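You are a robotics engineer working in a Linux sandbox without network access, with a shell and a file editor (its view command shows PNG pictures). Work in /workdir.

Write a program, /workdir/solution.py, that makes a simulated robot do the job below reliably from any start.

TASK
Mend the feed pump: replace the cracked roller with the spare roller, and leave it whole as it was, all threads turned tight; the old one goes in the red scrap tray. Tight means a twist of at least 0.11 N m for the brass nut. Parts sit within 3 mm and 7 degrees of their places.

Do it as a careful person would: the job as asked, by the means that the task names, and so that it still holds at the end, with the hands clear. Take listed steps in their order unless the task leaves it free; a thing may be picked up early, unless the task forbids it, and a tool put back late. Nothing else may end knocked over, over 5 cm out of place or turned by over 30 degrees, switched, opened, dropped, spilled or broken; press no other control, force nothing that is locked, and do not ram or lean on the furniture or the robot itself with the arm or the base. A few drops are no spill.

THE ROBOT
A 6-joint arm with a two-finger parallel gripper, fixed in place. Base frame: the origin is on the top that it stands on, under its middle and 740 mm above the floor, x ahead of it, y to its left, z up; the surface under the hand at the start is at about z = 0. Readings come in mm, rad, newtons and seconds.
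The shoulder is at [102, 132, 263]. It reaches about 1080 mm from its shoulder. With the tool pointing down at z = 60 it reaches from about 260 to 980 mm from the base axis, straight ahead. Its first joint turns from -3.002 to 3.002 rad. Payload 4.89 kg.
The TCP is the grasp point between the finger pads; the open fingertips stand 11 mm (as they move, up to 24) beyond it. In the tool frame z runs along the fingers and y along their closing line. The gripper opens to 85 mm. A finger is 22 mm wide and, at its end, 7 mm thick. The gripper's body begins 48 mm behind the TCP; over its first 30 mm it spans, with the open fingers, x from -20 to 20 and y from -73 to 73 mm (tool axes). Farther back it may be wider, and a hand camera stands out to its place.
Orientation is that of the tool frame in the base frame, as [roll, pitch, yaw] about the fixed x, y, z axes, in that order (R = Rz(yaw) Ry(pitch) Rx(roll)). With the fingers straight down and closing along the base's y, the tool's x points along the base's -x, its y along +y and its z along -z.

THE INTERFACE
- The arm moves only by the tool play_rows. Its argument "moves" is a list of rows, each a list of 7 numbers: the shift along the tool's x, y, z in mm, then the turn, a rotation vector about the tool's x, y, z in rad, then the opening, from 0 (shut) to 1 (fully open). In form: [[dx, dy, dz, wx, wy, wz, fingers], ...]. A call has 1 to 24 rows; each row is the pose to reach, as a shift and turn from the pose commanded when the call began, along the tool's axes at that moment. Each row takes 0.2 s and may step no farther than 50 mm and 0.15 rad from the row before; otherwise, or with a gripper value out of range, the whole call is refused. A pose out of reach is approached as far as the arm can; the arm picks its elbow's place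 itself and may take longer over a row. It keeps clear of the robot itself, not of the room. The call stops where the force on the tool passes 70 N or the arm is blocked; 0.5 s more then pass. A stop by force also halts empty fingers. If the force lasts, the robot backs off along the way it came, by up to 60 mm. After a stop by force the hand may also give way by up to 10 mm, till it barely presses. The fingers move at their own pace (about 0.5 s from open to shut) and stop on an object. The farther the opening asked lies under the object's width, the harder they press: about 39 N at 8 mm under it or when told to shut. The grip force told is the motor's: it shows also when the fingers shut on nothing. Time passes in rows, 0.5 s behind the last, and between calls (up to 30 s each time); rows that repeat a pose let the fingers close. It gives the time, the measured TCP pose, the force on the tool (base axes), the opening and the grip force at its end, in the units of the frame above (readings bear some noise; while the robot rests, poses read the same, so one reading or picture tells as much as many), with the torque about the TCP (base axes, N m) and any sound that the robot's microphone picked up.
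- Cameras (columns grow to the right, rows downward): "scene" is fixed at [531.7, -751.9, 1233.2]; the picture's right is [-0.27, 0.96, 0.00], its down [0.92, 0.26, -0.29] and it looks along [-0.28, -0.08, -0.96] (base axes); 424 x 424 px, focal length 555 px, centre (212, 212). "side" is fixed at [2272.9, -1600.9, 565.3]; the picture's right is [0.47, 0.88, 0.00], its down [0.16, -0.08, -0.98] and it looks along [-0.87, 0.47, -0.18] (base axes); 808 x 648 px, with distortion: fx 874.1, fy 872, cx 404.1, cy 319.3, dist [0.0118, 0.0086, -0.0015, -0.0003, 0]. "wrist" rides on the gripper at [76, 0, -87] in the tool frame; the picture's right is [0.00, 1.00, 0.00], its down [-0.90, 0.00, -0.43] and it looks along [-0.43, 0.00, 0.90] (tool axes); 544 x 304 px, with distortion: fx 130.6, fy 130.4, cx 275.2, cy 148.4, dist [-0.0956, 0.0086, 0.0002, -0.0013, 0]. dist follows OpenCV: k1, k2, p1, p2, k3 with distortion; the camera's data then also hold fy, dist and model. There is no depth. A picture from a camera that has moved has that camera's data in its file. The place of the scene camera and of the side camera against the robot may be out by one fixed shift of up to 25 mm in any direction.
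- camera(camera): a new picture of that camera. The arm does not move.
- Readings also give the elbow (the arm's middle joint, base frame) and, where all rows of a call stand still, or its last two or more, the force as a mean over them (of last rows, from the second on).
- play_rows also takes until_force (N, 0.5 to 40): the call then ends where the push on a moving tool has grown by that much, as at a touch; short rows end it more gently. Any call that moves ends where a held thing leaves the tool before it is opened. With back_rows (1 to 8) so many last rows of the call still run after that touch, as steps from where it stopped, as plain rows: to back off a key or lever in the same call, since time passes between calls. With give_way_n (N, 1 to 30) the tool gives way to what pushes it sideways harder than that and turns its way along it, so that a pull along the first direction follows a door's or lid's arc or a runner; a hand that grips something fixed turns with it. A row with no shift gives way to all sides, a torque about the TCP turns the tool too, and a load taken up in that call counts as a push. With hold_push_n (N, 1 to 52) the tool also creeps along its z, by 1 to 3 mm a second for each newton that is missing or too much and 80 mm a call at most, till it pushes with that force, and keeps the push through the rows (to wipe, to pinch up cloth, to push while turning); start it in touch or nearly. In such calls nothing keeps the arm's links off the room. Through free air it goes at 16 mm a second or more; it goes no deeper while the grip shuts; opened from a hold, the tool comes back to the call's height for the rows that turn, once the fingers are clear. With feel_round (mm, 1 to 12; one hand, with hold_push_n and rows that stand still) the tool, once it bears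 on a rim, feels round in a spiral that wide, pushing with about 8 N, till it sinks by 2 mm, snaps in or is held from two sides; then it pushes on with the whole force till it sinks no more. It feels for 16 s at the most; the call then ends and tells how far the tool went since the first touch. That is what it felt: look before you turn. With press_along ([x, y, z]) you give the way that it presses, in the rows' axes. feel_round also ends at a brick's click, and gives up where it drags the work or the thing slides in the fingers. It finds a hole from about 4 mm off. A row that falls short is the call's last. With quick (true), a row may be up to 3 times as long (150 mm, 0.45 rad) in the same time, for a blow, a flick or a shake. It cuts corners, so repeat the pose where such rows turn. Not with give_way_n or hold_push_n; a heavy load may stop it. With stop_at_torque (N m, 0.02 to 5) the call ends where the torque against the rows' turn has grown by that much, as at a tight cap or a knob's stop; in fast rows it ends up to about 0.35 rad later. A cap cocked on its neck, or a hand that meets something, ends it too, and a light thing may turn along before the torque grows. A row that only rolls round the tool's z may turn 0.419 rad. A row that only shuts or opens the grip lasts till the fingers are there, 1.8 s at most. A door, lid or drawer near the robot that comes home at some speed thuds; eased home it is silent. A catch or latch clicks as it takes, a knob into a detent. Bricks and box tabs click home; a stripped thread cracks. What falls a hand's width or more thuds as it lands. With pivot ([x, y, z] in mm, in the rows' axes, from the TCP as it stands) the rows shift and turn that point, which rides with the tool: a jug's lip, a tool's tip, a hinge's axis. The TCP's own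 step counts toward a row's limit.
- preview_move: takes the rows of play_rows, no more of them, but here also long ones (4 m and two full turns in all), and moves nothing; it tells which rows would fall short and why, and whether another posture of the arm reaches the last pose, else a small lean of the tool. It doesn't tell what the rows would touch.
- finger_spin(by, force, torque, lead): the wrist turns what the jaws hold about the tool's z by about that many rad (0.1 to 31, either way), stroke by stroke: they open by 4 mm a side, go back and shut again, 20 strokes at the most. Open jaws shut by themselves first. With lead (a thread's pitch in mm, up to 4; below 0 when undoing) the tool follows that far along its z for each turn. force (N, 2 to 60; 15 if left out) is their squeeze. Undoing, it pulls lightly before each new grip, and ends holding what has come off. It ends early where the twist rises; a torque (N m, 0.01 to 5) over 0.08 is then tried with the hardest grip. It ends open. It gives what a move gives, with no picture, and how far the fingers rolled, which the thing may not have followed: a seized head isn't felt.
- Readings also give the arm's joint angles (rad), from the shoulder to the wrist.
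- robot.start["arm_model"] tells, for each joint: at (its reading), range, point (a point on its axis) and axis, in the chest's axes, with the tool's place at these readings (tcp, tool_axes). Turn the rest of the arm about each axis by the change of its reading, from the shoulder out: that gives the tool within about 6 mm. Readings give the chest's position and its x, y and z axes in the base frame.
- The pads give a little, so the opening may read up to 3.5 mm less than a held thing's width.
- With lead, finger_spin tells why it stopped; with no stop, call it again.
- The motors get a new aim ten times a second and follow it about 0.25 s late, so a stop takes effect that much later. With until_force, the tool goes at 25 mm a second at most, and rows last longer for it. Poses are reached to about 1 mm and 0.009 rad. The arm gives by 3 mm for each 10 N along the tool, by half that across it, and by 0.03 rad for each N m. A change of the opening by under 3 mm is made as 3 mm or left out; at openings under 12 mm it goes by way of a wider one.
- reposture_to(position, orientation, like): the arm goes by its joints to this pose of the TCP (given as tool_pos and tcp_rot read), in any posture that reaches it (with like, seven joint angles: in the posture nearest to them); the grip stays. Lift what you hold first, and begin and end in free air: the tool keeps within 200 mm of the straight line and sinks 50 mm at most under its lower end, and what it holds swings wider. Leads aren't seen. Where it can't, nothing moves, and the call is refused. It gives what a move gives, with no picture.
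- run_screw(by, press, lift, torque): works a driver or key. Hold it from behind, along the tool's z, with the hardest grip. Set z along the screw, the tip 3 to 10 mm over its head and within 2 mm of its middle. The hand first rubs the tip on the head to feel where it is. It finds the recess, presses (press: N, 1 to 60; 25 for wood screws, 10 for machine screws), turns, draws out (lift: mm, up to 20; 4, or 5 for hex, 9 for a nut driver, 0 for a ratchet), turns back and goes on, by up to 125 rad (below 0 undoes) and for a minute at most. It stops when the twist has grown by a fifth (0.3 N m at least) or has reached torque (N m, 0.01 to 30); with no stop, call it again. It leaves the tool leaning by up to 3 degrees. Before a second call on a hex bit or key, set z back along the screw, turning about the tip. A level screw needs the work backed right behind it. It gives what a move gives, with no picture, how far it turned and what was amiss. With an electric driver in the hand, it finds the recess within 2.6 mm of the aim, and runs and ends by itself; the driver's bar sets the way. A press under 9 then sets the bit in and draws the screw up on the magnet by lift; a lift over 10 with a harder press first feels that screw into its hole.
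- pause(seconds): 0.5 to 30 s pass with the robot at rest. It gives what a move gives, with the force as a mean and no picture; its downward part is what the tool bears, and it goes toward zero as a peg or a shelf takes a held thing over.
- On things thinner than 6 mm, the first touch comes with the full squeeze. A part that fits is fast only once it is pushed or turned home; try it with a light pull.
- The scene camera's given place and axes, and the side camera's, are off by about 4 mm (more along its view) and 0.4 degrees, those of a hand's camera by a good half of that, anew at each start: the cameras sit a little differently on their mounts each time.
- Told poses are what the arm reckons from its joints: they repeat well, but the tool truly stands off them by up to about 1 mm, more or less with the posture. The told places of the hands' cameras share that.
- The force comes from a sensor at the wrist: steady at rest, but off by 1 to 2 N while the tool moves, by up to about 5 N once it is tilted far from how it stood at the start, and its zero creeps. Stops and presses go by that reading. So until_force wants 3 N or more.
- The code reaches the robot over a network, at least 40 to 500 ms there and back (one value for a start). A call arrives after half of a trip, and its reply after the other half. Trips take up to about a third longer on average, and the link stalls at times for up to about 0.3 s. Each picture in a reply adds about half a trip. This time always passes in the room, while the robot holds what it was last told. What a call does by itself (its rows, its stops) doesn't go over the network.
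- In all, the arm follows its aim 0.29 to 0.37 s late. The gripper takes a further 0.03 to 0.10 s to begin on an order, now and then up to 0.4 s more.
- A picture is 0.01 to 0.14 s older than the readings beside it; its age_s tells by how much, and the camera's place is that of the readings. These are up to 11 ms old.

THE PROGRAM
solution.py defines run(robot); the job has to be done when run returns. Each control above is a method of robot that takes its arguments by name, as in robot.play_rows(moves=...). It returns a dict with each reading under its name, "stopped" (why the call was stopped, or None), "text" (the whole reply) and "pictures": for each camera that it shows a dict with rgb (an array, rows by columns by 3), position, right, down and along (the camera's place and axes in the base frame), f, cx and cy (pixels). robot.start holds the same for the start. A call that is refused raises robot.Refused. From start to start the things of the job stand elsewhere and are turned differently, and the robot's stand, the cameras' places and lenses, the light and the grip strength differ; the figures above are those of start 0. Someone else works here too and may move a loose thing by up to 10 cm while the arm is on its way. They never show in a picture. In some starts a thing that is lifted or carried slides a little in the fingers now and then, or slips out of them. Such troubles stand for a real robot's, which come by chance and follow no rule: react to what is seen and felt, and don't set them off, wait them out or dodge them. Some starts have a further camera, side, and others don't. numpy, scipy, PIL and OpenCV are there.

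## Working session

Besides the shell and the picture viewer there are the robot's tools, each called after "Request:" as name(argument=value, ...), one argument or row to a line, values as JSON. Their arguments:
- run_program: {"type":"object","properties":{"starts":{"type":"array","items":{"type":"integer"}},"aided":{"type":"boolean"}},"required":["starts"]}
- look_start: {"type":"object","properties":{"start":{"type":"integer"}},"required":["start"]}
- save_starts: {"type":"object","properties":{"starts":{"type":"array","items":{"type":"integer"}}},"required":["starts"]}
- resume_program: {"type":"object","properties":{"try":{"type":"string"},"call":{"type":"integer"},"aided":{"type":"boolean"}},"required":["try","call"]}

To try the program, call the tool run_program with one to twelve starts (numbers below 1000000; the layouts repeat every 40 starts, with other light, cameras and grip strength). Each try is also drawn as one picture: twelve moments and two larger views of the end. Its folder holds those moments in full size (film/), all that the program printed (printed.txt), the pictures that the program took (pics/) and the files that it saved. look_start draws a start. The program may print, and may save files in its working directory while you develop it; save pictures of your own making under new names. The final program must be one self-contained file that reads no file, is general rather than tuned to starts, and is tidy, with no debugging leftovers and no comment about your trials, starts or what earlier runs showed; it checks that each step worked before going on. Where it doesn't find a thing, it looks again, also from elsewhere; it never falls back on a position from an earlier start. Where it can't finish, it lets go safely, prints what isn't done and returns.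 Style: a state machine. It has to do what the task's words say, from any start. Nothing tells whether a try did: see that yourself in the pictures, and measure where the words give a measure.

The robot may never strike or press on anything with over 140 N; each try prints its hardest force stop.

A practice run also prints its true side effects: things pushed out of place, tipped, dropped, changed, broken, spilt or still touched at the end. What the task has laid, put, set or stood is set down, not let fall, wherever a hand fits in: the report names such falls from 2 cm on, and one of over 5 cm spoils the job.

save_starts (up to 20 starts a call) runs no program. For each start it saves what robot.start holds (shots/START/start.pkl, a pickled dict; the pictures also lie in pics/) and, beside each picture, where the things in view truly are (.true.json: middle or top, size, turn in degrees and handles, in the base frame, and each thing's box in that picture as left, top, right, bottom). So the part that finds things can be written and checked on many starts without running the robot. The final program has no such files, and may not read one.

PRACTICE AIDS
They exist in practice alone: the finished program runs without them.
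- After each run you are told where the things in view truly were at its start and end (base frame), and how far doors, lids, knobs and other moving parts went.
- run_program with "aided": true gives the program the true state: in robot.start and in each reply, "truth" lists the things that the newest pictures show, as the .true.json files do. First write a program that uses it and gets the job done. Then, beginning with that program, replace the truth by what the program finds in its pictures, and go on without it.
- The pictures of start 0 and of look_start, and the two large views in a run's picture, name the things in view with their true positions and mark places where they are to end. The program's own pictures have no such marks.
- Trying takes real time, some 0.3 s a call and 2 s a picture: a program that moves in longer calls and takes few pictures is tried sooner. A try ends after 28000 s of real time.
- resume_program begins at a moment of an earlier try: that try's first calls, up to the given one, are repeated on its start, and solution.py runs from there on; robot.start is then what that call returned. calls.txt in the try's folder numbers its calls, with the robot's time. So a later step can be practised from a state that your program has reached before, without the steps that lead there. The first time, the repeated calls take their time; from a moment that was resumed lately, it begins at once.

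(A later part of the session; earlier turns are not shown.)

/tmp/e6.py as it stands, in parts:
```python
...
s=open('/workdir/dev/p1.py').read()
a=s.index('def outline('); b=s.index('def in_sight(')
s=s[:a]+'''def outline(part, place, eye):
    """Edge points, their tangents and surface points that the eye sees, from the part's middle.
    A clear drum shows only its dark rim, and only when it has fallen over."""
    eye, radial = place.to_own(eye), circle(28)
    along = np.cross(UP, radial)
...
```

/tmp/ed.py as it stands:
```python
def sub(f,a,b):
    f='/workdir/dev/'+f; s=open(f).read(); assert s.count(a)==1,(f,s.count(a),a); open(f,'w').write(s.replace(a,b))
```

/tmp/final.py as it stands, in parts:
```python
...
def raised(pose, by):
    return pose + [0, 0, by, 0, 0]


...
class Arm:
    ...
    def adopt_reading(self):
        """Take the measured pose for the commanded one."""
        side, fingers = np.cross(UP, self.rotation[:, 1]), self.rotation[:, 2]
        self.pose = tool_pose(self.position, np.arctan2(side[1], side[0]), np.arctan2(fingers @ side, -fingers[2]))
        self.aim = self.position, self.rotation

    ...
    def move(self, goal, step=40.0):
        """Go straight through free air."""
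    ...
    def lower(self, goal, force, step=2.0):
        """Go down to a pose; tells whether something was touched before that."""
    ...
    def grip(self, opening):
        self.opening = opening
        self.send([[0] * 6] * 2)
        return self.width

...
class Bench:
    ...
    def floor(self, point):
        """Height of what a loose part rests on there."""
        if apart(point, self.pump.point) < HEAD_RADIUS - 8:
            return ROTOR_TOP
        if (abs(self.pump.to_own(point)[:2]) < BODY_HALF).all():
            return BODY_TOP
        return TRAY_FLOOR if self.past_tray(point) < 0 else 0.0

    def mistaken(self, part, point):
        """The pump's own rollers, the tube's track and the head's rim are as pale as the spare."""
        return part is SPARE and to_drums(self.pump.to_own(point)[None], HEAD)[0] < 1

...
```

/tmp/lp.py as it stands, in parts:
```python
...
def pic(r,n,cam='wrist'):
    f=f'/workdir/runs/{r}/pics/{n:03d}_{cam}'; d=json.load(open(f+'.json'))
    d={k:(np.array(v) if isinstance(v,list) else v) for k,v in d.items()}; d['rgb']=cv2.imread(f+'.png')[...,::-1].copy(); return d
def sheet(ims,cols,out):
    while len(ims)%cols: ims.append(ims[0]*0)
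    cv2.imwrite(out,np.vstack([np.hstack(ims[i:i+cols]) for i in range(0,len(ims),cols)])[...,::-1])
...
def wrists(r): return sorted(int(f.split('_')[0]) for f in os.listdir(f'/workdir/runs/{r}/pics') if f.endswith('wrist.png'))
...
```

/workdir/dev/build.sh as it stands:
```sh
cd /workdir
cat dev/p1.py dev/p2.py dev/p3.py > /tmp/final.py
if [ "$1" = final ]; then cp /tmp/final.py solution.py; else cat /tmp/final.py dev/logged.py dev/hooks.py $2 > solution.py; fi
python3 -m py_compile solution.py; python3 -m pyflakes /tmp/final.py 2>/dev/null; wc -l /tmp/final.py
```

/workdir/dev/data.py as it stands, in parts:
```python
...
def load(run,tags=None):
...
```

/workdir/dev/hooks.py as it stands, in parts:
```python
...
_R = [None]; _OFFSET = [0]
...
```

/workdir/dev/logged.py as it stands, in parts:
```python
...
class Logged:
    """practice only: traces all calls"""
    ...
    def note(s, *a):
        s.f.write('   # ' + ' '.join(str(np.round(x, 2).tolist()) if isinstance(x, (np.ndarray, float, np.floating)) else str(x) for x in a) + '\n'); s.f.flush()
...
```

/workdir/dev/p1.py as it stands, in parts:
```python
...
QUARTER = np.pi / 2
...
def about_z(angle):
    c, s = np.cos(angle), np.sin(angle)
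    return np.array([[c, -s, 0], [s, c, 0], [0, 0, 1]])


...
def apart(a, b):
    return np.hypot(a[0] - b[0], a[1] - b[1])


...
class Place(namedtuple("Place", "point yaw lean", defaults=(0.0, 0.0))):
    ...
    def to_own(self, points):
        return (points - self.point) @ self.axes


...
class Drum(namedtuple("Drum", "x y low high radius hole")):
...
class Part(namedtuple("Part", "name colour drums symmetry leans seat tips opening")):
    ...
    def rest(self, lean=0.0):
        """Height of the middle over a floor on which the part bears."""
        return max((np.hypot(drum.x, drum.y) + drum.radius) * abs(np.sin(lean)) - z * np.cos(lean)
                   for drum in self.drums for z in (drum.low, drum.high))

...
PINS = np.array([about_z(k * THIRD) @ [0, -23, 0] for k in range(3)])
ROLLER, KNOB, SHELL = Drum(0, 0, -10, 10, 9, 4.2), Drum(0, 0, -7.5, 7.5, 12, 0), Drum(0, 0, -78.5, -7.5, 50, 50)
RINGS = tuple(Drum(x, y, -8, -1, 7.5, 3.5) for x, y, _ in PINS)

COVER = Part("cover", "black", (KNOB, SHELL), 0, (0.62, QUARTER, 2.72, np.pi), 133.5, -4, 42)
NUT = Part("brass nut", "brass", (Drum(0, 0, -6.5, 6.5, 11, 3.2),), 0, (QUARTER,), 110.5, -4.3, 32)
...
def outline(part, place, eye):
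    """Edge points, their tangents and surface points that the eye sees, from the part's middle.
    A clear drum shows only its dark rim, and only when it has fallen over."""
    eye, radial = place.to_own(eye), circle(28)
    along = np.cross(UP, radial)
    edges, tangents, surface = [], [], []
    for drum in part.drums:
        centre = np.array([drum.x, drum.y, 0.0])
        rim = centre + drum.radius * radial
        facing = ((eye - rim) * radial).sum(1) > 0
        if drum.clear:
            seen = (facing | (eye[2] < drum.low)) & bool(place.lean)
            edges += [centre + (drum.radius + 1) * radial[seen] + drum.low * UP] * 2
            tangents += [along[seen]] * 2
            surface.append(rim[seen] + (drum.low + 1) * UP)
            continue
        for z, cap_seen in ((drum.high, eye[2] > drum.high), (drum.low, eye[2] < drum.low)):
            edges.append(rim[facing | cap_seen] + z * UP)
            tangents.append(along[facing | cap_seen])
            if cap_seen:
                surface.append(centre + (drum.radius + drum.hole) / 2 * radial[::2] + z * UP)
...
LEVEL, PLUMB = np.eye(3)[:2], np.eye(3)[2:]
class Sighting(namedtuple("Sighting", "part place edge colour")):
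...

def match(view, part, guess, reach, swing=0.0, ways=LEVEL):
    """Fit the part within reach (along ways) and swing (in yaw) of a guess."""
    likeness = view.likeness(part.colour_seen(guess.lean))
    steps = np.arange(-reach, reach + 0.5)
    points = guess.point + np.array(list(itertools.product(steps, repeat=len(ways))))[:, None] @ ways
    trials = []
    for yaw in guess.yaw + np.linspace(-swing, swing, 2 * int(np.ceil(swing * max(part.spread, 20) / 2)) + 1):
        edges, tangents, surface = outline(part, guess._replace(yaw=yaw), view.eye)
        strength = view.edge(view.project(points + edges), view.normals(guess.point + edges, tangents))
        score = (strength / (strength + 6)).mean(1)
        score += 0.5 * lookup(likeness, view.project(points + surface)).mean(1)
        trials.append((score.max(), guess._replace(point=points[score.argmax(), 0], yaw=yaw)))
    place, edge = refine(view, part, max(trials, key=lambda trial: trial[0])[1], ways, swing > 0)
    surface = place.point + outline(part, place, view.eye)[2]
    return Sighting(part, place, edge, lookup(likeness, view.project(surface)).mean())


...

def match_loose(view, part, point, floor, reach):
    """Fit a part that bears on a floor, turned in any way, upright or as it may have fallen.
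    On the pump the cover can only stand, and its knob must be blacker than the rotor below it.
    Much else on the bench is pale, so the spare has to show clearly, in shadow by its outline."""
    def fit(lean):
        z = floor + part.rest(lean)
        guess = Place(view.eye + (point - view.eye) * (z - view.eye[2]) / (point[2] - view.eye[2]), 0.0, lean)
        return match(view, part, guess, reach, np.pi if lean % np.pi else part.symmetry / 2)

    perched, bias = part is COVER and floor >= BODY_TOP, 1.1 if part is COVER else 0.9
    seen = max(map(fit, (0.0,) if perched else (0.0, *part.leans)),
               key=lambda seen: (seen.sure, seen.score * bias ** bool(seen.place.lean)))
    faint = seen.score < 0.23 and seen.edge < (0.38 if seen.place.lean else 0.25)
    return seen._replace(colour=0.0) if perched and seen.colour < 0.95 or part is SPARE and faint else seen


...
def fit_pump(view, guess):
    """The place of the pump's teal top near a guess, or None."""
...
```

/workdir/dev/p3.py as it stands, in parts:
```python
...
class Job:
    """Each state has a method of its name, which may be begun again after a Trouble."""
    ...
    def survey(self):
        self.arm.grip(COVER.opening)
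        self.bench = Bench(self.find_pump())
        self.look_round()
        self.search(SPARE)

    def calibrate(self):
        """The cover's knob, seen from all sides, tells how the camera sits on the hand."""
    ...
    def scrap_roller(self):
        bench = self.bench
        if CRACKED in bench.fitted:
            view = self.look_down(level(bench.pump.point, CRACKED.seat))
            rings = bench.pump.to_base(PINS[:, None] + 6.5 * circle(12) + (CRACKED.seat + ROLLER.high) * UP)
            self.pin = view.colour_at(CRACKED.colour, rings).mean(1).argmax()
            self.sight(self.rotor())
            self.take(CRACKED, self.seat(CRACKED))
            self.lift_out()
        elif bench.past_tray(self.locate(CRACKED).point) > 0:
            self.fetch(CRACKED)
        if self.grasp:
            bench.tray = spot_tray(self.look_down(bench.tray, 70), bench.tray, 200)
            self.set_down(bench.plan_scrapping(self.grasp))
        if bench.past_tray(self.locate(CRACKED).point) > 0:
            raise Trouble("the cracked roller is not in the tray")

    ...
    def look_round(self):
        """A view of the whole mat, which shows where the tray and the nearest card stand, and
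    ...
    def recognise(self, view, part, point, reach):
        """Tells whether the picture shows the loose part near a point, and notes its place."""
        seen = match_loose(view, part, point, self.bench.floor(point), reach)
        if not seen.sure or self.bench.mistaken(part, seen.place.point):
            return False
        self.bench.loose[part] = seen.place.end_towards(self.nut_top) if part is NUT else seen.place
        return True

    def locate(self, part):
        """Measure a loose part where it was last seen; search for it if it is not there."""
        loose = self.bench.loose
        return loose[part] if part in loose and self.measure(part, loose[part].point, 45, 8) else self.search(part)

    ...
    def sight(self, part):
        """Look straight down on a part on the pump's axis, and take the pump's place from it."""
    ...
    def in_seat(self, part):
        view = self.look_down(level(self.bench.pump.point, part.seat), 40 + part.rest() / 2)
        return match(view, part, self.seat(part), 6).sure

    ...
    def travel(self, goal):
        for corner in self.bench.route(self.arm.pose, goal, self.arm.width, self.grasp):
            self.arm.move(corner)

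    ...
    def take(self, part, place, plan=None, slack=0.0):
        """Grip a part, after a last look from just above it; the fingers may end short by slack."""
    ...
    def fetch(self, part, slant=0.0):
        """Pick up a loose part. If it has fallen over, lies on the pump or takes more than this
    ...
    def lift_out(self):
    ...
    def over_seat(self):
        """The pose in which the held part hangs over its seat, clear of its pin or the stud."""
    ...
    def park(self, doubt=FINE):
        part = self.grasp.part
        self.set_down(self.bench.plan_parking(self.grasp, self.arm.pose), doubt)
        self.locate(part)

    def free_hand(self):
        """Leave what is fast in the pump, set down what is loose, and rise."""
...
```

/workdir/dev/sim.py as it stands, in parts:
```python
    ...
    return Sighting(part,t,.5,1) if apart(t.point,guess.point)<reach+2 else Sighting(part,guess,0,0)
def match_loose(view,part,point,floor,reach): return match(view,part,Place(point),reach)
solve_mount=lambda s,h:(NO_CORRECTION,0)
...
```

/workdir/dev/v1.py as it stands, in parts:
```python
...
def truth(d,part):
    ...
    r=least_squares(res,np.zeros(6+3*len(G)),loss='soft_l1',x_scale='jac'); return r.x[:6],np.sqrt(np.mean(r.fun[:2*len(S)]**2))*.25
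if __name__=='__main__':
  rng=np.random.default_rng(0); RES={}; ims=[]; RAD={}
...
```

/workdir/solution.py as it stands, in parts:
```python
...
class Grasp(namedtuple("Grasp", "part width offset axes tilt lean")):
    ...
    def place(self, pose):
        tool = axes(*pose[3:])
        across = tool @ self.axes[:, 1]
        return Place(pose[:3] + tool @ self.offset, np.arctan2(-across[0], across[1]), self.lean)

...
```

```bash
cd /workdir; cp solution.py /tmp/old.py; cat > /tmp/e.py <<'E'
exec(open('/tmp/ed.py').read())
sub('p1.py','''    A clear drum shows only its dark rim, and only when it has fallen over."""''','''    A clear drum shows only the near side of its dark rim, and only when it has fallen over."""''')
sub('p1.py','''            seen = (facing | (eye[2] < drum.low)) & bool(place.lean)
''','''            nearest = radial @ eye > 0.6 * np.hypot(*eye[:2])
            seen = (facing | nearest | (eye[2] < drum.low)) & bool(place.lean)
''')
sub('p1.py','''def match(view, part, guess, reach, swing=0.0, ways=LEVEL):
    """Fit the part within reach (along ways) and swing (in yaw) of a guess."""
''','''def match(view, part, guess, reach, swing=0.0, ways=LEVEL):
    """Fit the part within reach (along ways) and swing (in yaw) of a guess. Covers come with
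    knobs of several sizes, so that size is fitted too."""
    seen = match_shape(view, part, guess, reach, swing, ways)
    if part is not COVER:
        return seen
    covers = [COVER._replace(drums=(KNOB._replace(radius=radius), SHELL)) for radius in KNOB_RADII]
    fits = [match_shape(view, cover, seen.place, 2, min(swing, 0.04), ways) for cover in covers]
    return max(fits, key=lambda fit: fit.score)._replace(part=COVER)


def match_shape(view, part, guess, reach, swing, ways):
    """Try the outline on a grid of places and yaws, and refine the best of them."""
''')
sub('p1.py','''RINGS = tuple(Drum(x, y, -8, -1, 7.5, 3.5) for x, y, _ in PINS)
''','''RINGS = tuple(Drum(x, y, -8, -1, 7.5, 3.5) for x, y, _ in PINS)
KNOB_RADII = np.arange(10.25, 13.3, 0.5)
''')
E
python3 /tmp/e.py; sh dev/build.sh final; awk 'length>120' solution.py
cat > /tmp/cov_eval2.py <<'E'
import sys,pickle,time
from multiprocessing import Pool
exec(open('/tmp/lp.py').read())
OLD={}; exec(open('/tmp/old.py').read(),OLD); NEW=globals()
def leans(ns,p,pt,reach=8):
    v=ns['View'](p); C=ns['COVER']; sc=[]
    for lean in (0,*C.leans):
        z=C.rest(lean); g=ns['Place'](v.eye+(pt-v.eye)*(z-v.eye[2])/(pt[2]-v.eye[2]),0.0,lean)
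        sc.append(ns['match'](v,C,g,reach,np.pi if lean%np.pi else 0))
    return sc
def work(x):
    r,n,pt,*rest=x; t=time.process_time(); sc=leans(NEW,pic(r,n),pt)
    return rest[2],sc[0].score,max(s.score for s in sc[1:])*1.1,time.process_time()-t
if __name__=='__main__':
    res=[x for x in pickle.load(open('/tmp/cov_set.pkl','rb')) if x[5]<85 and x[4]>=1.9]
    with Pool(2) as P: a=np.array(P.map(work,res))
    for name,m in (('top',a[:,0]<10),('oblique',a[:,0]>10)):
        b=a[m]; print(name,len(b),'upright min %.2f, leaning max %.2f, least margin %.2f, cpu %.1f s'%(b[:,1].min(),b[:,2].max(),(b[:,1]-b[:,2]).min(),b[:,3].max()))
    r='042_start5028'; W=[n for n in wrists(r) if 40<n<150]; ims=[]
    for n in W:
        im=pic(r,n)['rgb'].copy(); cv2.putText(im,str(n),(5,20),0,0.7,(255,0,0),2); ims.append(im)
    sheet(ims[:9],3,'/tmp/s28.png')
E
python3 /tmp/cov_eval2.py
```

```text
1454 /tmp/final.py
top 20 upright min 0.62, leaning max 0.23, least margin 0.40, cpu 1.5 s
oblique 29 upright min 0.40, leaning max 0.44, least margin 0.02, cpu 1.7 s
```

View /tmp/s28.png

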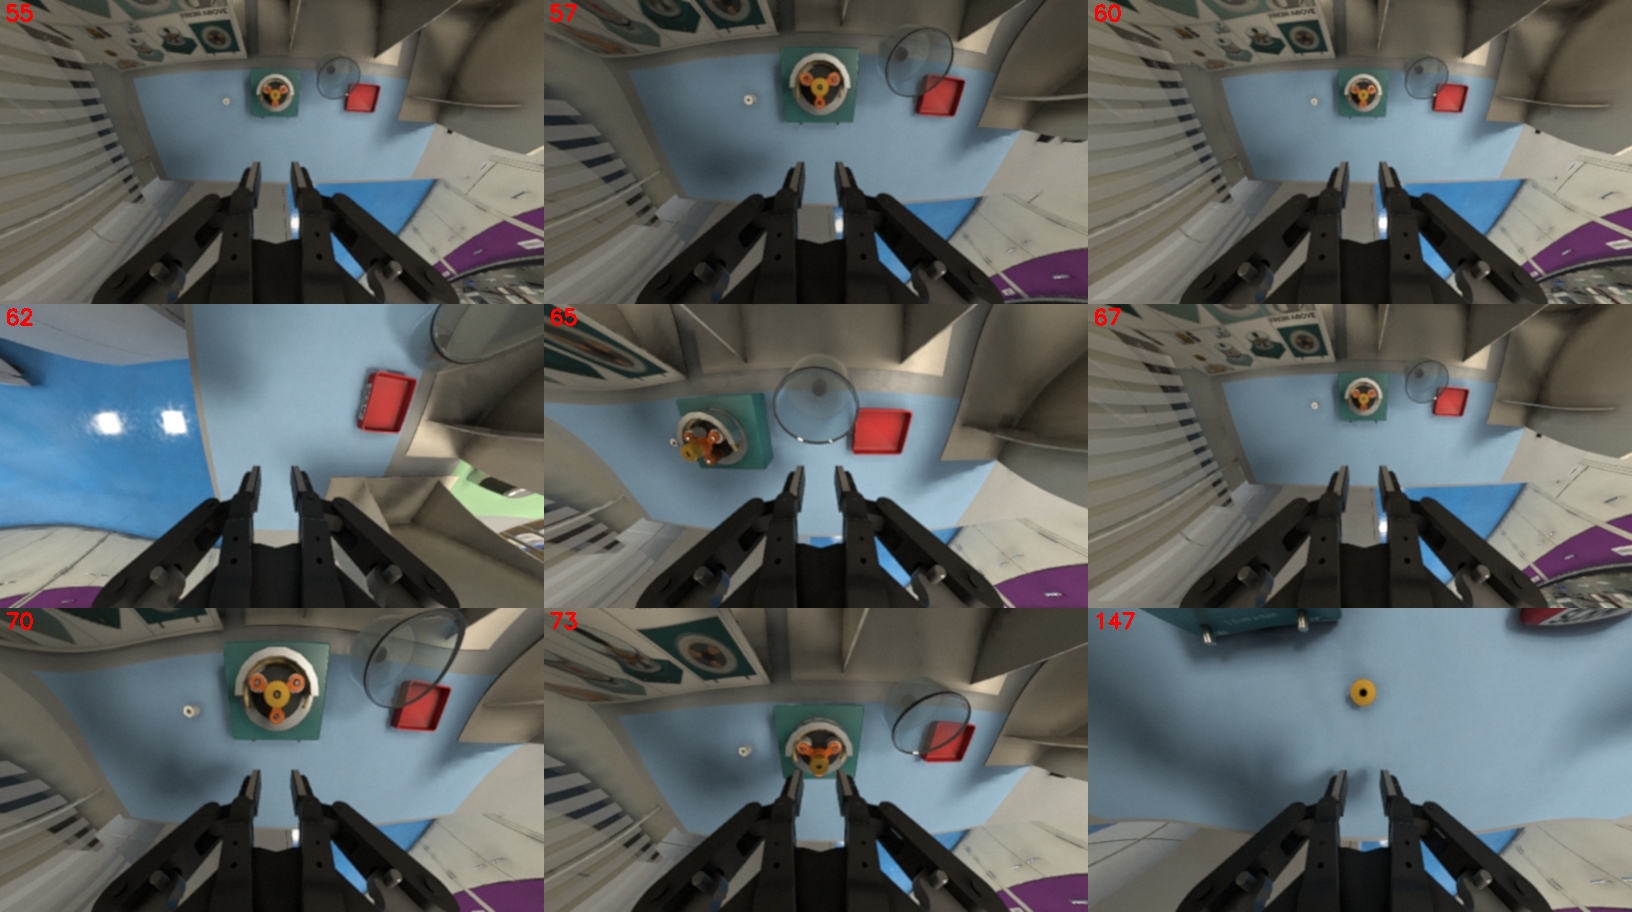

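```bash
cd /workdir; cat dev/logged.py dev/hooks.py | head -70; grep -h "^[0-9]" runs/038_start*/drops.txt 2>/dev/null | awk '$7>3 && $7<80 || $7>100 && $7<150' | head -30; cat runs/038_start*/drops.txt 2>/dev/null | awk '{print int(($7+5)/10)*10}' | sort -n | uniq -c
```

```text
import json as _json
class Logged:
    """practice only: traces all calls"""
    def __init__(s, robot):
        s._r = robot; s.start = robot.start; s.Refused = robot.Refused; s.n = 0; s.tag = ''; s.last = robot.start
        s.truth = {x['name']: x for x in robot.start.get('truth', [])}
        s.f = open('trace.txt', 'w'); s.g = open('shots.jsonl', 'w')
    def note(s, *a):
        s.f.write('   # ' + ' '.join(str(np.round(x, 2).tolist()) if isinstance(x, (np.ndarray, float, np.floating)) else str(x) for x in a) + '\n'); s.f.flush()
    def __getattr__(s, name):
        fn = getattr(s._r, name)
        def call(**kw):
            r = fn(**kw); s.n += 1
            now = {x['name']: x for x in r.get('truth', [])}
            s.truth.update(now)
            if 'tool_pos' in r: s.last = r
            if name == 'camera':
                s.g.write(_json.dumps(dict(n=s.n, tag=s.tag, cam=kw['camera'], truth=list(now.values()), tool_pos=list(s.last['tool_pos']), tcp_rot=list(s.last['tcp_rot']), width=s.last['width']), default=lambda o: np.asarray(o).tolist()) + '\n'); s.g.flush()
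                s.f.write(f'{s.n} PIC {s.tag}\n')
            elif 'tool_pos' in r:
                o = {k: v for k, v in kw.items() if k != 'moves'}
                near = ''
                R = Rotation.from_euler('xyz', r['tcp_rot']).as_matrix()
                for k in ('pump cover', 'brass nut', 'roller retainer', 'cracked roller', 'spare roller'):
                    if k in now and 'centre' in now[k]:
                        q = R.T @ (np.array(now[k]['centre']) - r['tool_pos'])
                        if np.hypot(q[0], q[1]) < 12 and abs(q[2]) < (62 if k == 'pump cover' else 30): near += f" {k.split()[0 if 'roller' in k[5:] else 1][:3]}{np.round(q,1).tolist()}y{now[k]['yaw']:.0f}t{now[k].get('tilt')}"
                snd = r.get('sound') or r.get('sounds') or ''
                s.f.write(f"{s.n} {name[:4]}{len(kw.get('moves', []))} {o or ''} t{r['time_s']:.0f} p{list(r['tool_pos'])} F{list(r.get('mean force', r['force']))} Tz{r['wrist_torque'][2]} w{r['width']} J{r['joint angles'][-1]} T{np.arccos(min(1,-R[2,2])):.2f}{near} {snd} {(r['stopped'] or '')[:90]}\n")
                extra = set(r) - {'stopped','text','time_s','tool_pos','tcp_rot','force','wrist_torque','width','grip_force','joint angles','elbow','mean force','pictures','truth','chest position','chest axes',"joints allow a turn about the tool's z of"} - {k for k in r if k.startswith('stopped in')}
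                if extra: s.f.write('      ' + str({k: r[k] for k in extra}) + '\n')
            s.f.flush()
            return r
        return call

_match = match
_R = [None]; _OFFSET = [0]
def match(view, part, guess, reach, swing=0.0, ways=LEVEL):
    seen = _match(view, part, guess, reach, swing, ways)
    robot = _R[0]
    import sys
    who = sys._getframe(1).f_code.co_name
    if who == 'fit': who = sys._getframe(4).f_code.co_name + f'{guess.lean:.1f}'
    name = {'cover': 'pump cover', 'retainer': 'roller retainer'}.get(part.name, part.name)
    err = ''
    T = robot.truth
    if T:
        if 'axis' not in robot.__dict__: robot.axis = (np.array(T['pump cover']['centre'], float), np.radians(T['pump cover']['yaw']))
        yaw0 = robot.axis[1]
        if name == 'rotor': c, y = level(robot.axis[0], 77), yaw0
        elif name in T and 'centre' in T[name]:
            c, y = np.array(T[name]['centre'], float), np.radians(T[name]['yaw'])
            if name == 'roller retainer': c = c + about_z(y) @ [0, 5.75, 0] * (T[name].get('tilt', 0) < 9)
            if name == 'pump cover': c = c + 35.5 * seen.place.axes[:, 2]
        else: c = None
        if c is not None:
            err = f"err {np.round((seen.place.point - c) @ about_z(yaw0), 1).tolist()}"
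            if T.get(name, {}).get('tilt', 0) > 3: err += f" T{T[name]['tilt']}"
            elif part.symmetry: err += f" yaw {np.degrees(wrap(seen.place.yaw - y, part.symmetry)):.1f}"
    robot.note('M', who, part.name.replace(' ', '_'), f"e{seen.edge:.2f} c{seen.colour:.2f} d{np.round(seen.place.point - guess.point, 1).tolist()}", err)
    return seen

_solve = solve_mount
def solve_mount(s, h):
    r = _solve(s, h); _R[0].note('MOUNT', r[0][:3], np.degrees(r[0][3:]), float(r[1])); return r

def _wrap_state(name):
    fn = getattr(Job, name)
    def call(self, *a, **k):
180 32 64 -26 -2 112 19 - [the cover was not felt to touc] ok
180 10 40 -34 -1 113 21 - [the cover was not felt to touc] ok
180 10 40 -24 -1 112 19 - [the cover was not felt to touc] ok
225 10 50 -28 -24 115 24 - [the cover was not felt to touc] ok
180 32 64 -33 0 113 21 - [the cover was not felt to touc] ok
225 10 50 -26 -34 115 24 - [the cover was not felt to touc] ok
225 10 40 -19 -14 112 19 - [the cover was not felt to touc] ok
      3 0
      7 20
      5 90
      8 160
      2 180
```

```bash
cd /workdir; cat > /tmp/e.py <<'E'
exec(open('/tmp/ed.py').read())
sub('p1.py','''KNOB_RADII = np.arange(10.25, 13.3, 0.5)
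''','''KNOB_RADII = np.arange(10.25, 13.3, 0.5)
PROPPED = 0.62  # the cover's lean with its rim on both the mat and the pump's body
''')
sub('p1.py','(0.62, QUARTER, 2.72, np.pi)','(PROPPED, QUARTER, 2.72, np.pi)')
sub('p1.py','def match_loose(view, part, point, floor, reach):','def match_loose(view, part, point, floor, reach, near_pump):')
sub('p1.py','''    seen = max(map(fit, (0.0,) if perched else (0.0, *part.leans)),
               key=lambda seen: (seen.sure, seen.score * bias ** bool(seen.place.lean)))
''','''    leans = [] if perched else [lean for lean in part.leans if near_pump or lean != PROPPED]
    seen = max(map(fit, (0.0, *leans)), key=lambda seen: (seen.sure, seen.score * bias ** bool(seen.place.lean)))
''')
sub('p3.py','''        seen = match_loose(view, part, point, self.bench.floor(point), reach)
        if not seen.sure or self.bench.mistaken(part, seen.place.point):
            return False
        self.bench.loose[part] = seen''','''        bench = self.bench
        seen = match_loose(view, part, point, bench.floor(point), reach, apart(point, bench.pump.point) < 200)
        if not seen.sure or bench.mistaken(part, seen.place.point):
            return False
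        bench.loose[part] = seen''')
sub('sim.py','def match_loose(view,part,point,floor,reach):','def match_loose(view,part,point,floor,reach,near_pump):')
E
python3 /tmp/e.py
cat > dev/xprop.py <<'E'

# experiment: covers let go at the edge of the pump's body, or on the move
def run(robot):
    _R[0] = robot = Logged(robot)
    rng = np.random.default_rng()
    job = Job(robot); arm = job.arm
    job.survey(); job.calibrate()
    job.take(COVER, job.sight(COVER)); job.lift_out()
    log = open('drops.txt', 'w')
    for trial in range(6):
        if trial < 4:
            s = rng.uniform(92, 108); way = about_z(job.bench.frame.yaw + np.pi)[:, 0]
            arm.move(arm.pose + np.append(way * s + about_z(job.bench.frame.yaw)[:, 1] * rng.uniform(-45, 0), [0, 0]))
            arm.lower(raised(arm.pose, -80), 3); arm.grip(COVER.opening); kind = 'edge'
            arm.move(raised(arm.pose, 40))
        else:
            s = rng.uniform(70, 125); way = about_z(job.bench.frame.yaw + np.pi)[:, 0]; step = 32; kind = 'move'
            origin, tool = arm.aim; n = max(int(round(s / step)), 1)
            rows = [[*map(float, (way * step * (i + 1)) @ tool), 0, 0, 0, 0.0 if i < n - 1 else (arm.width + 5) / 85] for i in range(n + 1)]
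            arm.reading = robot.play_rows(moves=rows)
        arm.reading = robot.pause(seconds=5); arm.adopt_reading(); job.grasp = None
        robot.camera(camera='scene'); t = robot.truth['pump cover']
        own = job.bench.frame.to_own(np.array(t['centre'], float)).round().astype(int).tolist()
        log.write(f"{robot.n} {kind} {s:.0f} at {own} tilt {t.get('tilt')}"); log.flush()
        if own[2] < -50: log.write(' floor\n'); log.flush(); return
        for attempt in range(4):
            try:
                job.free_hand(); job.bench.pump = fit_pump(job.look_round(), job.bench.pump) or job.bench.pump
                if COVER not in job.bench.loose and job.in_seat(COVER):
                    log.write(' seated'); job.bench.fitted.add(COVER); job.take(COVER, job.sight(COVER)); job.lift_out()
                else:
                    place = job.locate(COVER); log.write(f' seen {np.degrees(place.lean):.0f}')
                    job.fetch(COVER); job.travel(raised(job.over_seat(), 10))
                break
            except Trouble as trouble:
                robot.note('TROUBLE', str(trouble)); log.write(f' [{str(trouble)[:40]}]')
        else:
            log.write(' LOST\n'); log.flush(); return
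        log.write(' ok\n'); log.flush()
    job.park()
E
sh dev/build.sh dev dev/xprop.py; awk 'length>120' /tmp/final.py; python3 dev/sim.py 'range(0,40,3)' 0.4 '[1]'
```

```text
1456 /tmp/final.py
```

Request:
run_program(
  starts=[8,12,0,9],
  aided=true,
)

```text
start 8: the program ran to its end; ended at 699 s after 324 calls; force stops 0; side effects: none; picture: runs/043_start8/film.png
truly, at the start (base frame, mm): spare roller middle [605.0, -413.0, 10.0], turned 40.0 degrees; pump roller middle [731.0, -328.0, 77.0], turned 45.0 degrees; pump roller middle [703.0, -356.0, 77.0], turned 45.0 degrees; roller retainer middle [729.0, -354.0, 95.0], turned 45.0 degrees; brass nut middle [725.0, -350.0, 110.0], turned 45.0 degrees; pump cover middle [725.0, -350.0, 98.0], turned 45.0 degrees; cracked roller middle [741.0, -366.0, 77.0], turned 45.0 degrees; red scrap tray inside top [919.0, -163.0, 4.0], turned 45.0 degrees; pump leaflet middle [382.0, -434.0, 133.0], turned 47.0 degrees; air sparger middle [383.0, -204.0, 71.0], turned -135.0 degrees; oxygen probe middle [315.0, -271.0, 61.0], turned -135.0 degrees; temperature probe middle [281.0, -305.0, 61.0], turned -135.0 degrees; acidity probe middle [349.0, -237.0, 61.0], turned -135.0 degrees; harvest tube middle [332.0, -186.0, 63.0], turned -135.0 degrees; stirrer shaft middle [298.0, -220.0, 72.0], turned -135.0 degrees; exhaust condenser middle [264.0, -254.0, 54.0], turned -135.0 degrees
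truly, at the end (base frame, mm): spare roller middle [605.0, -413.0, 10.0], turned 40.0 degrees; pump roller middle [731.0, -328.0, 77.0], turned 45.0 degrees; pump roller middle [703.0, -356.0, 77.0], turned 45.0 degrees; roller retainer middle [729.0, -354.0, 95.0], turned 45.0 degrees; brass nut middle [725.0, -350.0, 110.0], turned 45.0 degrees; pump cover middle [690.0, -513.0, 51.0], turned 126.0 degrees; cracked roller middle [741.0, -366.0, 77.0], turned 45.0 degrees; red scrap tray inside top [919.0, -163.0, 4.0], turned 45.0 degrees; feed pump middle [729.0, -354.0, 57.0], turned 45.0 degrees; scrap tray middle [919.0, -163.0, 11.0], turned 45.0 degrees; pump leaflet middle [382.0, -434.0, 133.0], turned 47.0 degrees; fermenter leaflet middle [703.0, -95.0, 133.0], turned -135.0 degrees

start 12: the program ran to its end; ended at 1069 s after 511 calls; force stops 0; side effects: none; picture: runs/043_start12/film.png
truly, at the start (base frame, mm): spare roller middle [527.0, -608.0, 10.0], turned 114.0 degrees; pump roller middle [660.0, -399.0, 77.0], turned 45.0 degrees; pump roller middle [632.0, -427.0, 77.0], turned 45.0 degrees; roller retainer middle [658.0, -425.0, 95.0], turned 45.0 degrees; brass nut middle [654.0, -421.0, 110.0], turned 45.0 degrees; pump cover middle [654.0, -421.0, 98.0], turned 45.0 degrees; cracked roller middle [670.0, -437.0, 77.0], turned 45.0 degrees; red scrap tray inside top [849.0, -233.0, 4.0], turned 45.0 degrees; air sparger middle [312.0, -275.0, 71.0], turned -135.0 degrees; harvest tube middle [261.0, -257.0, 63.0], turned -135.0 degrees; acidity probe middle [278.0, -308.0, 61.0], turned -135.0 degrees; oxygen probe middle [244.0, -342.0, 61.0], turned -135.0 degrees; stirrer shaft middle [227.0,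 -291.0, 72.0], turned -135.0 degrees; fermenter leaflet middle [632.0, -165.0, 133.0], turned -135.0 degrees; temperature probe middle [210.0, -375.0, 61.0], turned -135.0 degrees; pump leaflet middle [325.0, -510.0, 133.0], turned 42.0 degrees
truly, at the end (base frame, mm): spare roller middle [492.0, -736.0, 10.0], turned 9.0 degrees; pump roller middle [660.0, -399.0, 77.0], turned 45.0 degrees; pump roller middle [632.0, -427.0, 77.0], turned 45.0 degrees; roller retainer middle [658.0, -425.0, 95.0], turned 45.0 degrees; brass nut middle [654.0, -421.0, 110.0], turned 45.0 degrees; pump cover middle [474.0, -666.0, 43.0], turned -107.0 degrees; cracked roller middle [670.0, -437.0, 77.0], turned 45.0 degrees; red scrap tray inside top [849.0, -233.0, 4.0], turned 45.0 degrees; pump leaflet middle [325.0, -510.0, 133.0], turned 42.0 degrees; feed pump middle [658.0, -425.0, 57.0], turned 45.0 degrees

start 0: the program ran to its end; ended at 388 s after 197 calls; force stops 0; side effects: fp cover is still touched; picture: runs/043_start0/film.png
truly, at the start (base frame, mm): spare roller middle [64.0, -834.0, 10.0], turned -148.0 degrees; roller retainer middle [215.0, -766.0, 95.0], turned 0.0 degrees; brass nut middle [215.0, -760.0, 110.0], turned 0.0 degrees; pump cover middle [215.0, -760.0, 98.0], turned 0.0 degrees; cracked roller middle [215.0, -783.0, 77.0], turned 0.0 degrees; red scrap tray inside top [485.0, -765.0, 4.0], turned 0.0 degrees; thumb nut middle [447.0, -200.0, 8.0], turned 180.0 degrees
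truly, at the end (base frame, mm): spare roller middle [52.0, -888.0, 10.0], turned -77.0 degrees; pump roller middle [235.0, -749.0, 77.0], turned 0.0 degrees; pump roller middle [195.0, -748.0, 77.0], turned 0.0 degrees; roller retainer middle [215.0, -766.0, 95.0], turned 0.0 degrees; brass nut middle [215.0, -760.0, 110.0], turned 0.0 degrees; pump cover middle [91.0, -787.0, 65.0], turned 144.0 degrees; cracked roller middle [215.0, -783.0, 77.0], turned 0.0 degrees; red scrap tray inside top [485.0, -765.0, 4.0], turned 0.0 degrees; feed pump middle [215.0, -766.0, 57.0], turned 0.0 degrees; pump leaflet middle [-70.0, -555.0, 133.0], turned 2.0 degrees; air sparger middle [76.0, -415.0, 71.0], turned 180.0 degrees; acidity probe middle [29.0, -414.0, 61.0], turned 180.0 degrees; oxygen probe middle [-19.0, -414.0, 61.0], turned 180.0 degrees; fermenter leaflet middle [380.0, -564.0, 133.0], turned 180.0 degrees; temperature probe middle [-67.0, -414.0, 61.0], turned 180.0 degrees; probe holder middle [5.0, -390.0, 18.0], turned -180.0 degrees

start 9: the program ran to its end; ended at 1013 s after 532 calls; force stops 0; side effects: none; picture: runs/043_start9/film.png
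truly, at the start (base frame, mm): spare roller middle [116.0, -835.0, 10.0], turned 58.0 degrees; pump roller middle [235.0, -749.0, 77.0], turned 0.0 degrees; pump roller middle [195.0, -749.0, 77.0], turned 0.0 degrees; roller retainer middle [215.0, -766.0, 95.0], turned 0.0 degrees; brass nut middle [215.0, -760.0, 110.0], turned 0.0 degrees; pump cover middle [215.0, -760.0, 98.0], turned 0.0 degrees; cracked roller middle [215.0, -783.0, 77.0], turned 0.0 degrees; red scrap tray inside top [485.0, -765.0, 4.0], turned 0.0 degrees; fermenter leaflet middle [380.0, -564.0, 133.0], turned 180.0 degrees; head plate middle [515.0, -345.0, 16.0], turned 180.0 degrees; fermenter vessel middle [205.0, -300.0, 68.0], turned -180.0 degrees; air sparger middle [76.0, -415.0, 71.0], turned 180.0 degrees; thumb nut middle [447.0, -200.0, 8.0], turned 180.0 degrees; harvest tube middle [53.0, -366.0, 63.0], turned -180.0 degrees; feed pump middle [215.0, -766.0, 57.0], turned 0.0 degrees; scrap tray middle [485.0, -765.0, 11.0], turned 0.0 degrees
truly, at the end (base frame, mm): spare roller middle [116.0, -835.0, 10.0], turned 58.0 degrees; pump roller middle [235.0, -749.0, 77.0], turned 0.0 degrees; pump roller middle [195.0, -748.0, 77.0], turned 0.0 degrees; roller retainer middle [215.0, -766.0, 95.0], turned 0.0 degrees; brass nut middle [215.0, -760.0, 110.0], turned 0.0 degrees; pump cover middle [-86.0, -799.0, 43.0], turned -72.0 degrees; cracked roller middle [215.0, -783.0, 77.0], turned 0.0 degrees; red scrap tray inside top [485.0, -765.0, 4.0], turned 0.0 degrees; pump leaflet middle [-65.0, -577.0, 133.0], turned 1.0 degrees; feed pump middle [215.0, -766.0, 57.0], turned 0.0 degrees
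```

```bash
cd /workdir; sh dev/build.sh final; for s in 8 12 0 9; do echo "== $s"; cat runs/043_start$s/drops.txt; done; sed -n '/^def _wrap_state/,$p' dev/hooks.py | head -30
```

```text
1456 /tmp/final.py
== 8
47 edge 99 at [-232, -68, 43] tilt 156 seen 156 [there is no room for the arm] seen 90 ok
117 edge 95 at [-208, -59, 43] tilt 156 seen 156 [there is no room for the arm] seen 90 ok
186 edge 95 at [-258, -54, 43] tilt 156 seen 156 [the arm stopped on its way (stopped in r] [the cover was not felt to touch down] seen 180 ok
301 edge 107 at [-292, -26, 43] tilt 156 seen 156 [there is no room for the arm] [there is no room for the arm] [there is no room for the arm] [there is no room for the arm] LOST
== 12
45 edge 93 at [-272, -84, 43] tilt 156 seen 156 ok
146 edge 105 at [-267, 2, 43] tilt 177 seen 180 ok
232 edge 98 at [-255, -15, 43] tilt 156 [the spare roller is not to be seen] seen 156 ok
345 edge 101 at [-167, -2, 51] tilt 90 seen 0 ok
386 move 84 at [-256, -61, 43] tilt 156 seen 156 ok
444 move 121 at [-297, -16, 43] tilt 180 seen 180 ok
== 0
46 edge 99 at [-264, -51, 43] tilt 180 seen 180 [the cover is no longer where it was seen] seen 90 ok
143 edge 107 at [-122, -32, 65] tilt 36 seen 0 [the fingers met something on their way t] seen 36 [the fingers met something on their way t] seen 36 [the fingers met something on their way t] seen 0 [the fingers met something on their way t] LOST
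== 9
45 edge 102 at [-243, -25, 43] tilt 156 seen 156 ok
110 edge 107 at [-291, -38, 43] tilt 156 seen 156 ok
174 edge 106 at [-243, -14, 43] tilt 156 seen 156 ok
238 edge 107 at [-268, -77, 43] tilt 180 seen 180 ok
299 move 120 at [-364, -12, 43] tilt 156 seen 156 [the arm stopped on its way (stopped in r] [the cover was not felt to touch down] seen 156 [the arm stopped on its way (stopped in r] seen 90 ok
450 move 87 at [-439, -125, 43] tilt 0 seen 0 ok
def _wrap_state(name):
    fn = getattr(Job, name)
    def call(self, *a, **k):
        self.robot.note('STATE' if name.upper() in State.__members__ else '>', name, *[getattr(x, 'name', '') for x in a[:1]]); self.robot.tag = name
        try: return fn(self, *a, **k)
        except Trouble as t:
            if name.upper() in State.__members__: self.robot.note('TROUBLE', str(t))
            raise
    setattr(Job, name, call)
for _n in [s.name.lower() for s in State if s is not State.DONE] + ['search', 'take', 'insert', 'set_down', 'pick_up']: _wrap_state(_n)

def run(robot):
    _R[0] = robot = Logged(robot)
    Job(robot).run()

_recover = Job.recover
def _saving_recover(self):
    b = self.bench
    if b:
        import sys
        f = sys._getframe(1)
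        P = lambda p: [np.asarray(p.point).tolist(), float(p.yaw), float(p[2])]
        _json.dump(dict(time=self.robot.last['time_s'], step=f.f_locals.get('step', 0) + _OFFSET[0] * (f.f_code.co_name == 'run' and 'job' not in f.f_locals), mount=self.mount.tolist(), tint=self.mat_tint.tolist(), pin=int(self.pin),
                        doubt=self.in_doubt and self.in_doubt.name, frame=P(b.frame), pump=P(b.pump), tray=None if b.tray is None else b.tray.tolist(), foot=float(b.card_foot),
                        fitted=[p.name for p in b.fitted], loose={p.name: P(q) for p, q in b.loose.items()}, opening=self.arm.opening), open(f'state_{self.robot.n}.json', 'w'))
    _recover(self)
Job.recover = _saving_recover
```

```bash
cd /workdir; awk '$1==143{f=1} f' runs/043_start0/trace.txt | grep -v "M look_round" | grep -E "#|PIC|stopped" | cut -c1-200 | head -48; echo; awk '$1==345{f=1} $1==372{f=0} f' runs/043_start12/trace.txt | grep -E "# M .*cover|PIC" | cut -c1-150 | head -30
cat > /tmp/v.py <<'E'
exec(open('/tmp/lp.py').read())
ims=[]
for r,lo,hi,k in (('043_start0',143,175,6),('043_start12',345,375,3)):
    for n in [n for n in wrists(r) if lo<n<hi][:k]:
        im=pic(r,n)['rgb'].copy(); cv2.putText(im,r[9:]+':'+str(n),(5,20),0,0.7,(255,0,0),2); ims.append(im)
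sheet(ims,3,'/tmp/v.png')
E
python3 /tmp/v.py
```

```text
143 PIC take
145 PIC take
147 PIC take
   # M in_seat cover e0.21 c0.37 d[-8.0, -6.8, 0.0] err [115.7, 23.0, 33.0] T36
   # > search cover
149 PIC search
151 PIC search
   # M measure0.0 cover e0.40 c1.00 d[14.7, 5.2, 0.0] err [-21.2, -0.5, -22.0] T36
   # M measure0.6 cover e0.37 c0.78 d[16.4, 5.5, 0.0] err [1.2, 0.1, -1.0] T36
   # M measure1.6 cover e0.15 c0.77 d[14.1, 10.5, 0.0] err [11.4, -6.5, -15.0] T36
   # M measure2.7 cover e0.20 c0.52 d[11.7, 12.9, 0.0] err [-11.1, 2.8, -19.0] T36
   # M measure3.1 cover e0.16 c0.46 d[16.0, 6.2, 0.0] err [-20.4, 1.4, -22.0] T36
153 PIC search
   # M measure0.0 cover e0.37 c0.92 d[1.0, 0.2, 0.0] err [-20.3, -0.3, -22.0] T36
   # M measure0.6 cover e0.38 c0.73 d[2.4, 0.5, 0.0] err [2.0, 0.0, -1.0] T36
   # M measure1.6 cover e0.17 c0.71 d[-4.7, -3.3, 0.0] err [8.7, 2.5, -15.0] T36
   # M measure2.7 cover e0.23 c0.48 d[-5.9, -7.4, 0.0] err [-13.9, -3.9, -19.0] T36
   # M measure3.1 cover e0.11 c0.48 d[10.5, -4.9, 0.0] err [-11.7, -4.4, -22.0] T36
   # > pick_up cover
   # > take cover
156 PIC take
   # M take cover e0.30 c1.00 d[0.8, -4.5, 0.0] err [-19.4, -4.8, -22.0] T36
159 play6 {'until_force': 6} t327 p[69.0, -788.6, 115.9] F[-2.8, -0.1, 1.7] Tz0.03 w42.5 J-0.15 T0.00  stopped in row 3: the force on the tool changed by as much as was asked; the commanded pos
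   # TROUBLE the fingers met something on their way to the cover
161 PIC take
163 PIC take
   # M measure0.0 cover e0.34 c0.93 d[0.5, 0.1, 0.0] err [-19.7, -0.2, -22.0] T36
   # M measure0.6 cover e0.40 c0.73 d[1.6, 0.1, 0.0] err [2.2, 0.5, -1.0] T36
   # M measure1.6 cover e0.11 c0.73 d[-4.1, -0.8, 0.0] err [10.2, 4.2, -15.0] T36
   # M measure2.7 cover e0.21 c0.47 d[-5.9, -7.9, 0.0] err [-13.4, -4.4, -19.0] T36
   # M measure3.1 cover e0.12 c0.48 d[10.2, -5.5, 0.0] err [-11.5, -5.3, -22.0] T36
166 PIC take
   # M measure0.0 cover e0.54 c0.99 d[-1.5, 0.1, 0.0] err [-20.2, -0.1, -22.0] T36
   # M measure0.6 cover e0.41 c0.75 d[-0.4, 0.2, 0.0] err [1.9, -0.1, -1.0] T36
   # M measure1.6 cover e0.22 c0.79 d[-5.6, -4.6, 0.0] err [10.6, -2.1, -15.0] T36
   # M measure2.7 cover e0.21 c0.47 d[-7.4, -6.7, 0.0] err [-13.4, -2.7, -19.0] T36
   # M measure3.1 cover e0.15 c0.46 d[7.5, 1.7, 0.0] err [-12.6, 1.9, -22.0] T36
   # > pick_up cover
   # > take cover
169 PIC take
   # M take cover e0.29 c1.00 d[0.9, -4.4, 0.0] err [-19.3, -4.5, -22.0] T36
171 play6 {'until_force': 6} t346 p[69.3, -788.3, 116.4] F[-2.4, 0.4, 0.1] Tz0.03 w42.5 J-0.155 T0.00  stopped in row 4: the force on the tool changed by as much as was asked; the commanded pos
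   # TROUBLE the fingers met something on their way to the cover
173 PIC take
175 PIC take
   # M measure0.0 cover e0.34 c0.94 d[0.3, -0.2, 0.0] err [-19.8, -0.4, -22.0] T36
   # M measure0.6 cover e0.39 c0.77 d[1.5, 0.1, 0.0] err [2.3, 0.8, -1.0] T36
   # M measure1.6 cover e0.14 c0.79 d[-5.0, -3.5, 0.0] err [9.1, 2.8, -15.0] T36

345 PIC take
347 PIC take
349 PIC take
   # M in_seat cover e0.34 c0.65 d[-8.3, 9.7, 0.0] err [167.2, 21.4, 47.0] T90
351 PIC search
353 PIC search
   # M measure0.0 cover e0.29 c0.90 d[-13.0, -14.3, 0.0] err [-28.5, 0.4, -8.0] T90
   # M measure0.6 cover e0.25 c0.83 d[-10.9, -10.9, 0.0] err [-5.4, 9.3, 13.0] T90
   # M measure1.6 cover e0.14 c0.46 d[-16.1, -14.1, 0.0] err [-19.9, 36.2, -1.0] T90
   # M measure2.7 cover e0.15 c0.24 d[-11.6, -2.0, 0.0] err [-4.7, 6.8, -5.0] T90
   # M measure3.1 cover e0.14 c0.19 d[7.8, 8.1, 0.0] err [1.6, 0.4, -8.0] T90
355 PIC search
   # M measure0.0 cover e0.20 c0.93 d[-1.8, -0.2, 0.0] err [-29.9, 1.5, -8.0] T90
   # M measure0.6 cover e0.19 c0.68 d[-0.5, 1.7, 0.0] err [-10.6, 14.2, 13.0] T90
   # M measure1.6 cover e0.31 c0.93 d[-2.8, -2.7, 0.0] err [2.9, 0.0, -1.0] T90
   # M measure2.7 cover e0.23 c0.40 d[-4.4, -4.4, 0.0] err [-32.7, 13.4, -5.0] T90
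   # M measure3.1 cover e0.20 c0.42 d[-4.7, -3.7, 0.0] err [-35.1, -0.3, -8.0] T90
371 PIC set_down
   # M measure0.0 cover e0.15 c0.07 d[4.4, -2.1, 0.0] err [-34.4, 28.6, 0.0]
   # M measure1.6 cover e0.15 c0.12 d[7.5, 5.4, 0.0] err [2.0, 51.2, 7.0]
   # M measure2.7 cover e0.12 c0.09 d[-0.2, -8.5, 0.0] err [-29.3, 30.8, 3.0]
   # M measure3.1 cover e0.11 c0.08 d[8.2, -0.0, 0.0] err [-31.1, 26.0, 0.0]
   # M <genexpr>0.0 cover e0.49 c1.00 d[-1.5, -3.5, 0.0] err [0.3, -0.2, 0.0]
   # M <genexpr>1.6 cover e0.21 c0.83 d[0.8, -5.0, 0.0] err [30.3, -38.2, 7.0]
   # M <genexpr>2.7 cover e0.24 c0.46 d[2.1, -10.3, 0.0] err [7.9, -11.7, 3.0]
   # M <genexpr>3.1 cover e0.20 c0.39 d[-1.5, -13.9, 0.0] err [12.5, -25.3, 0.0]
```

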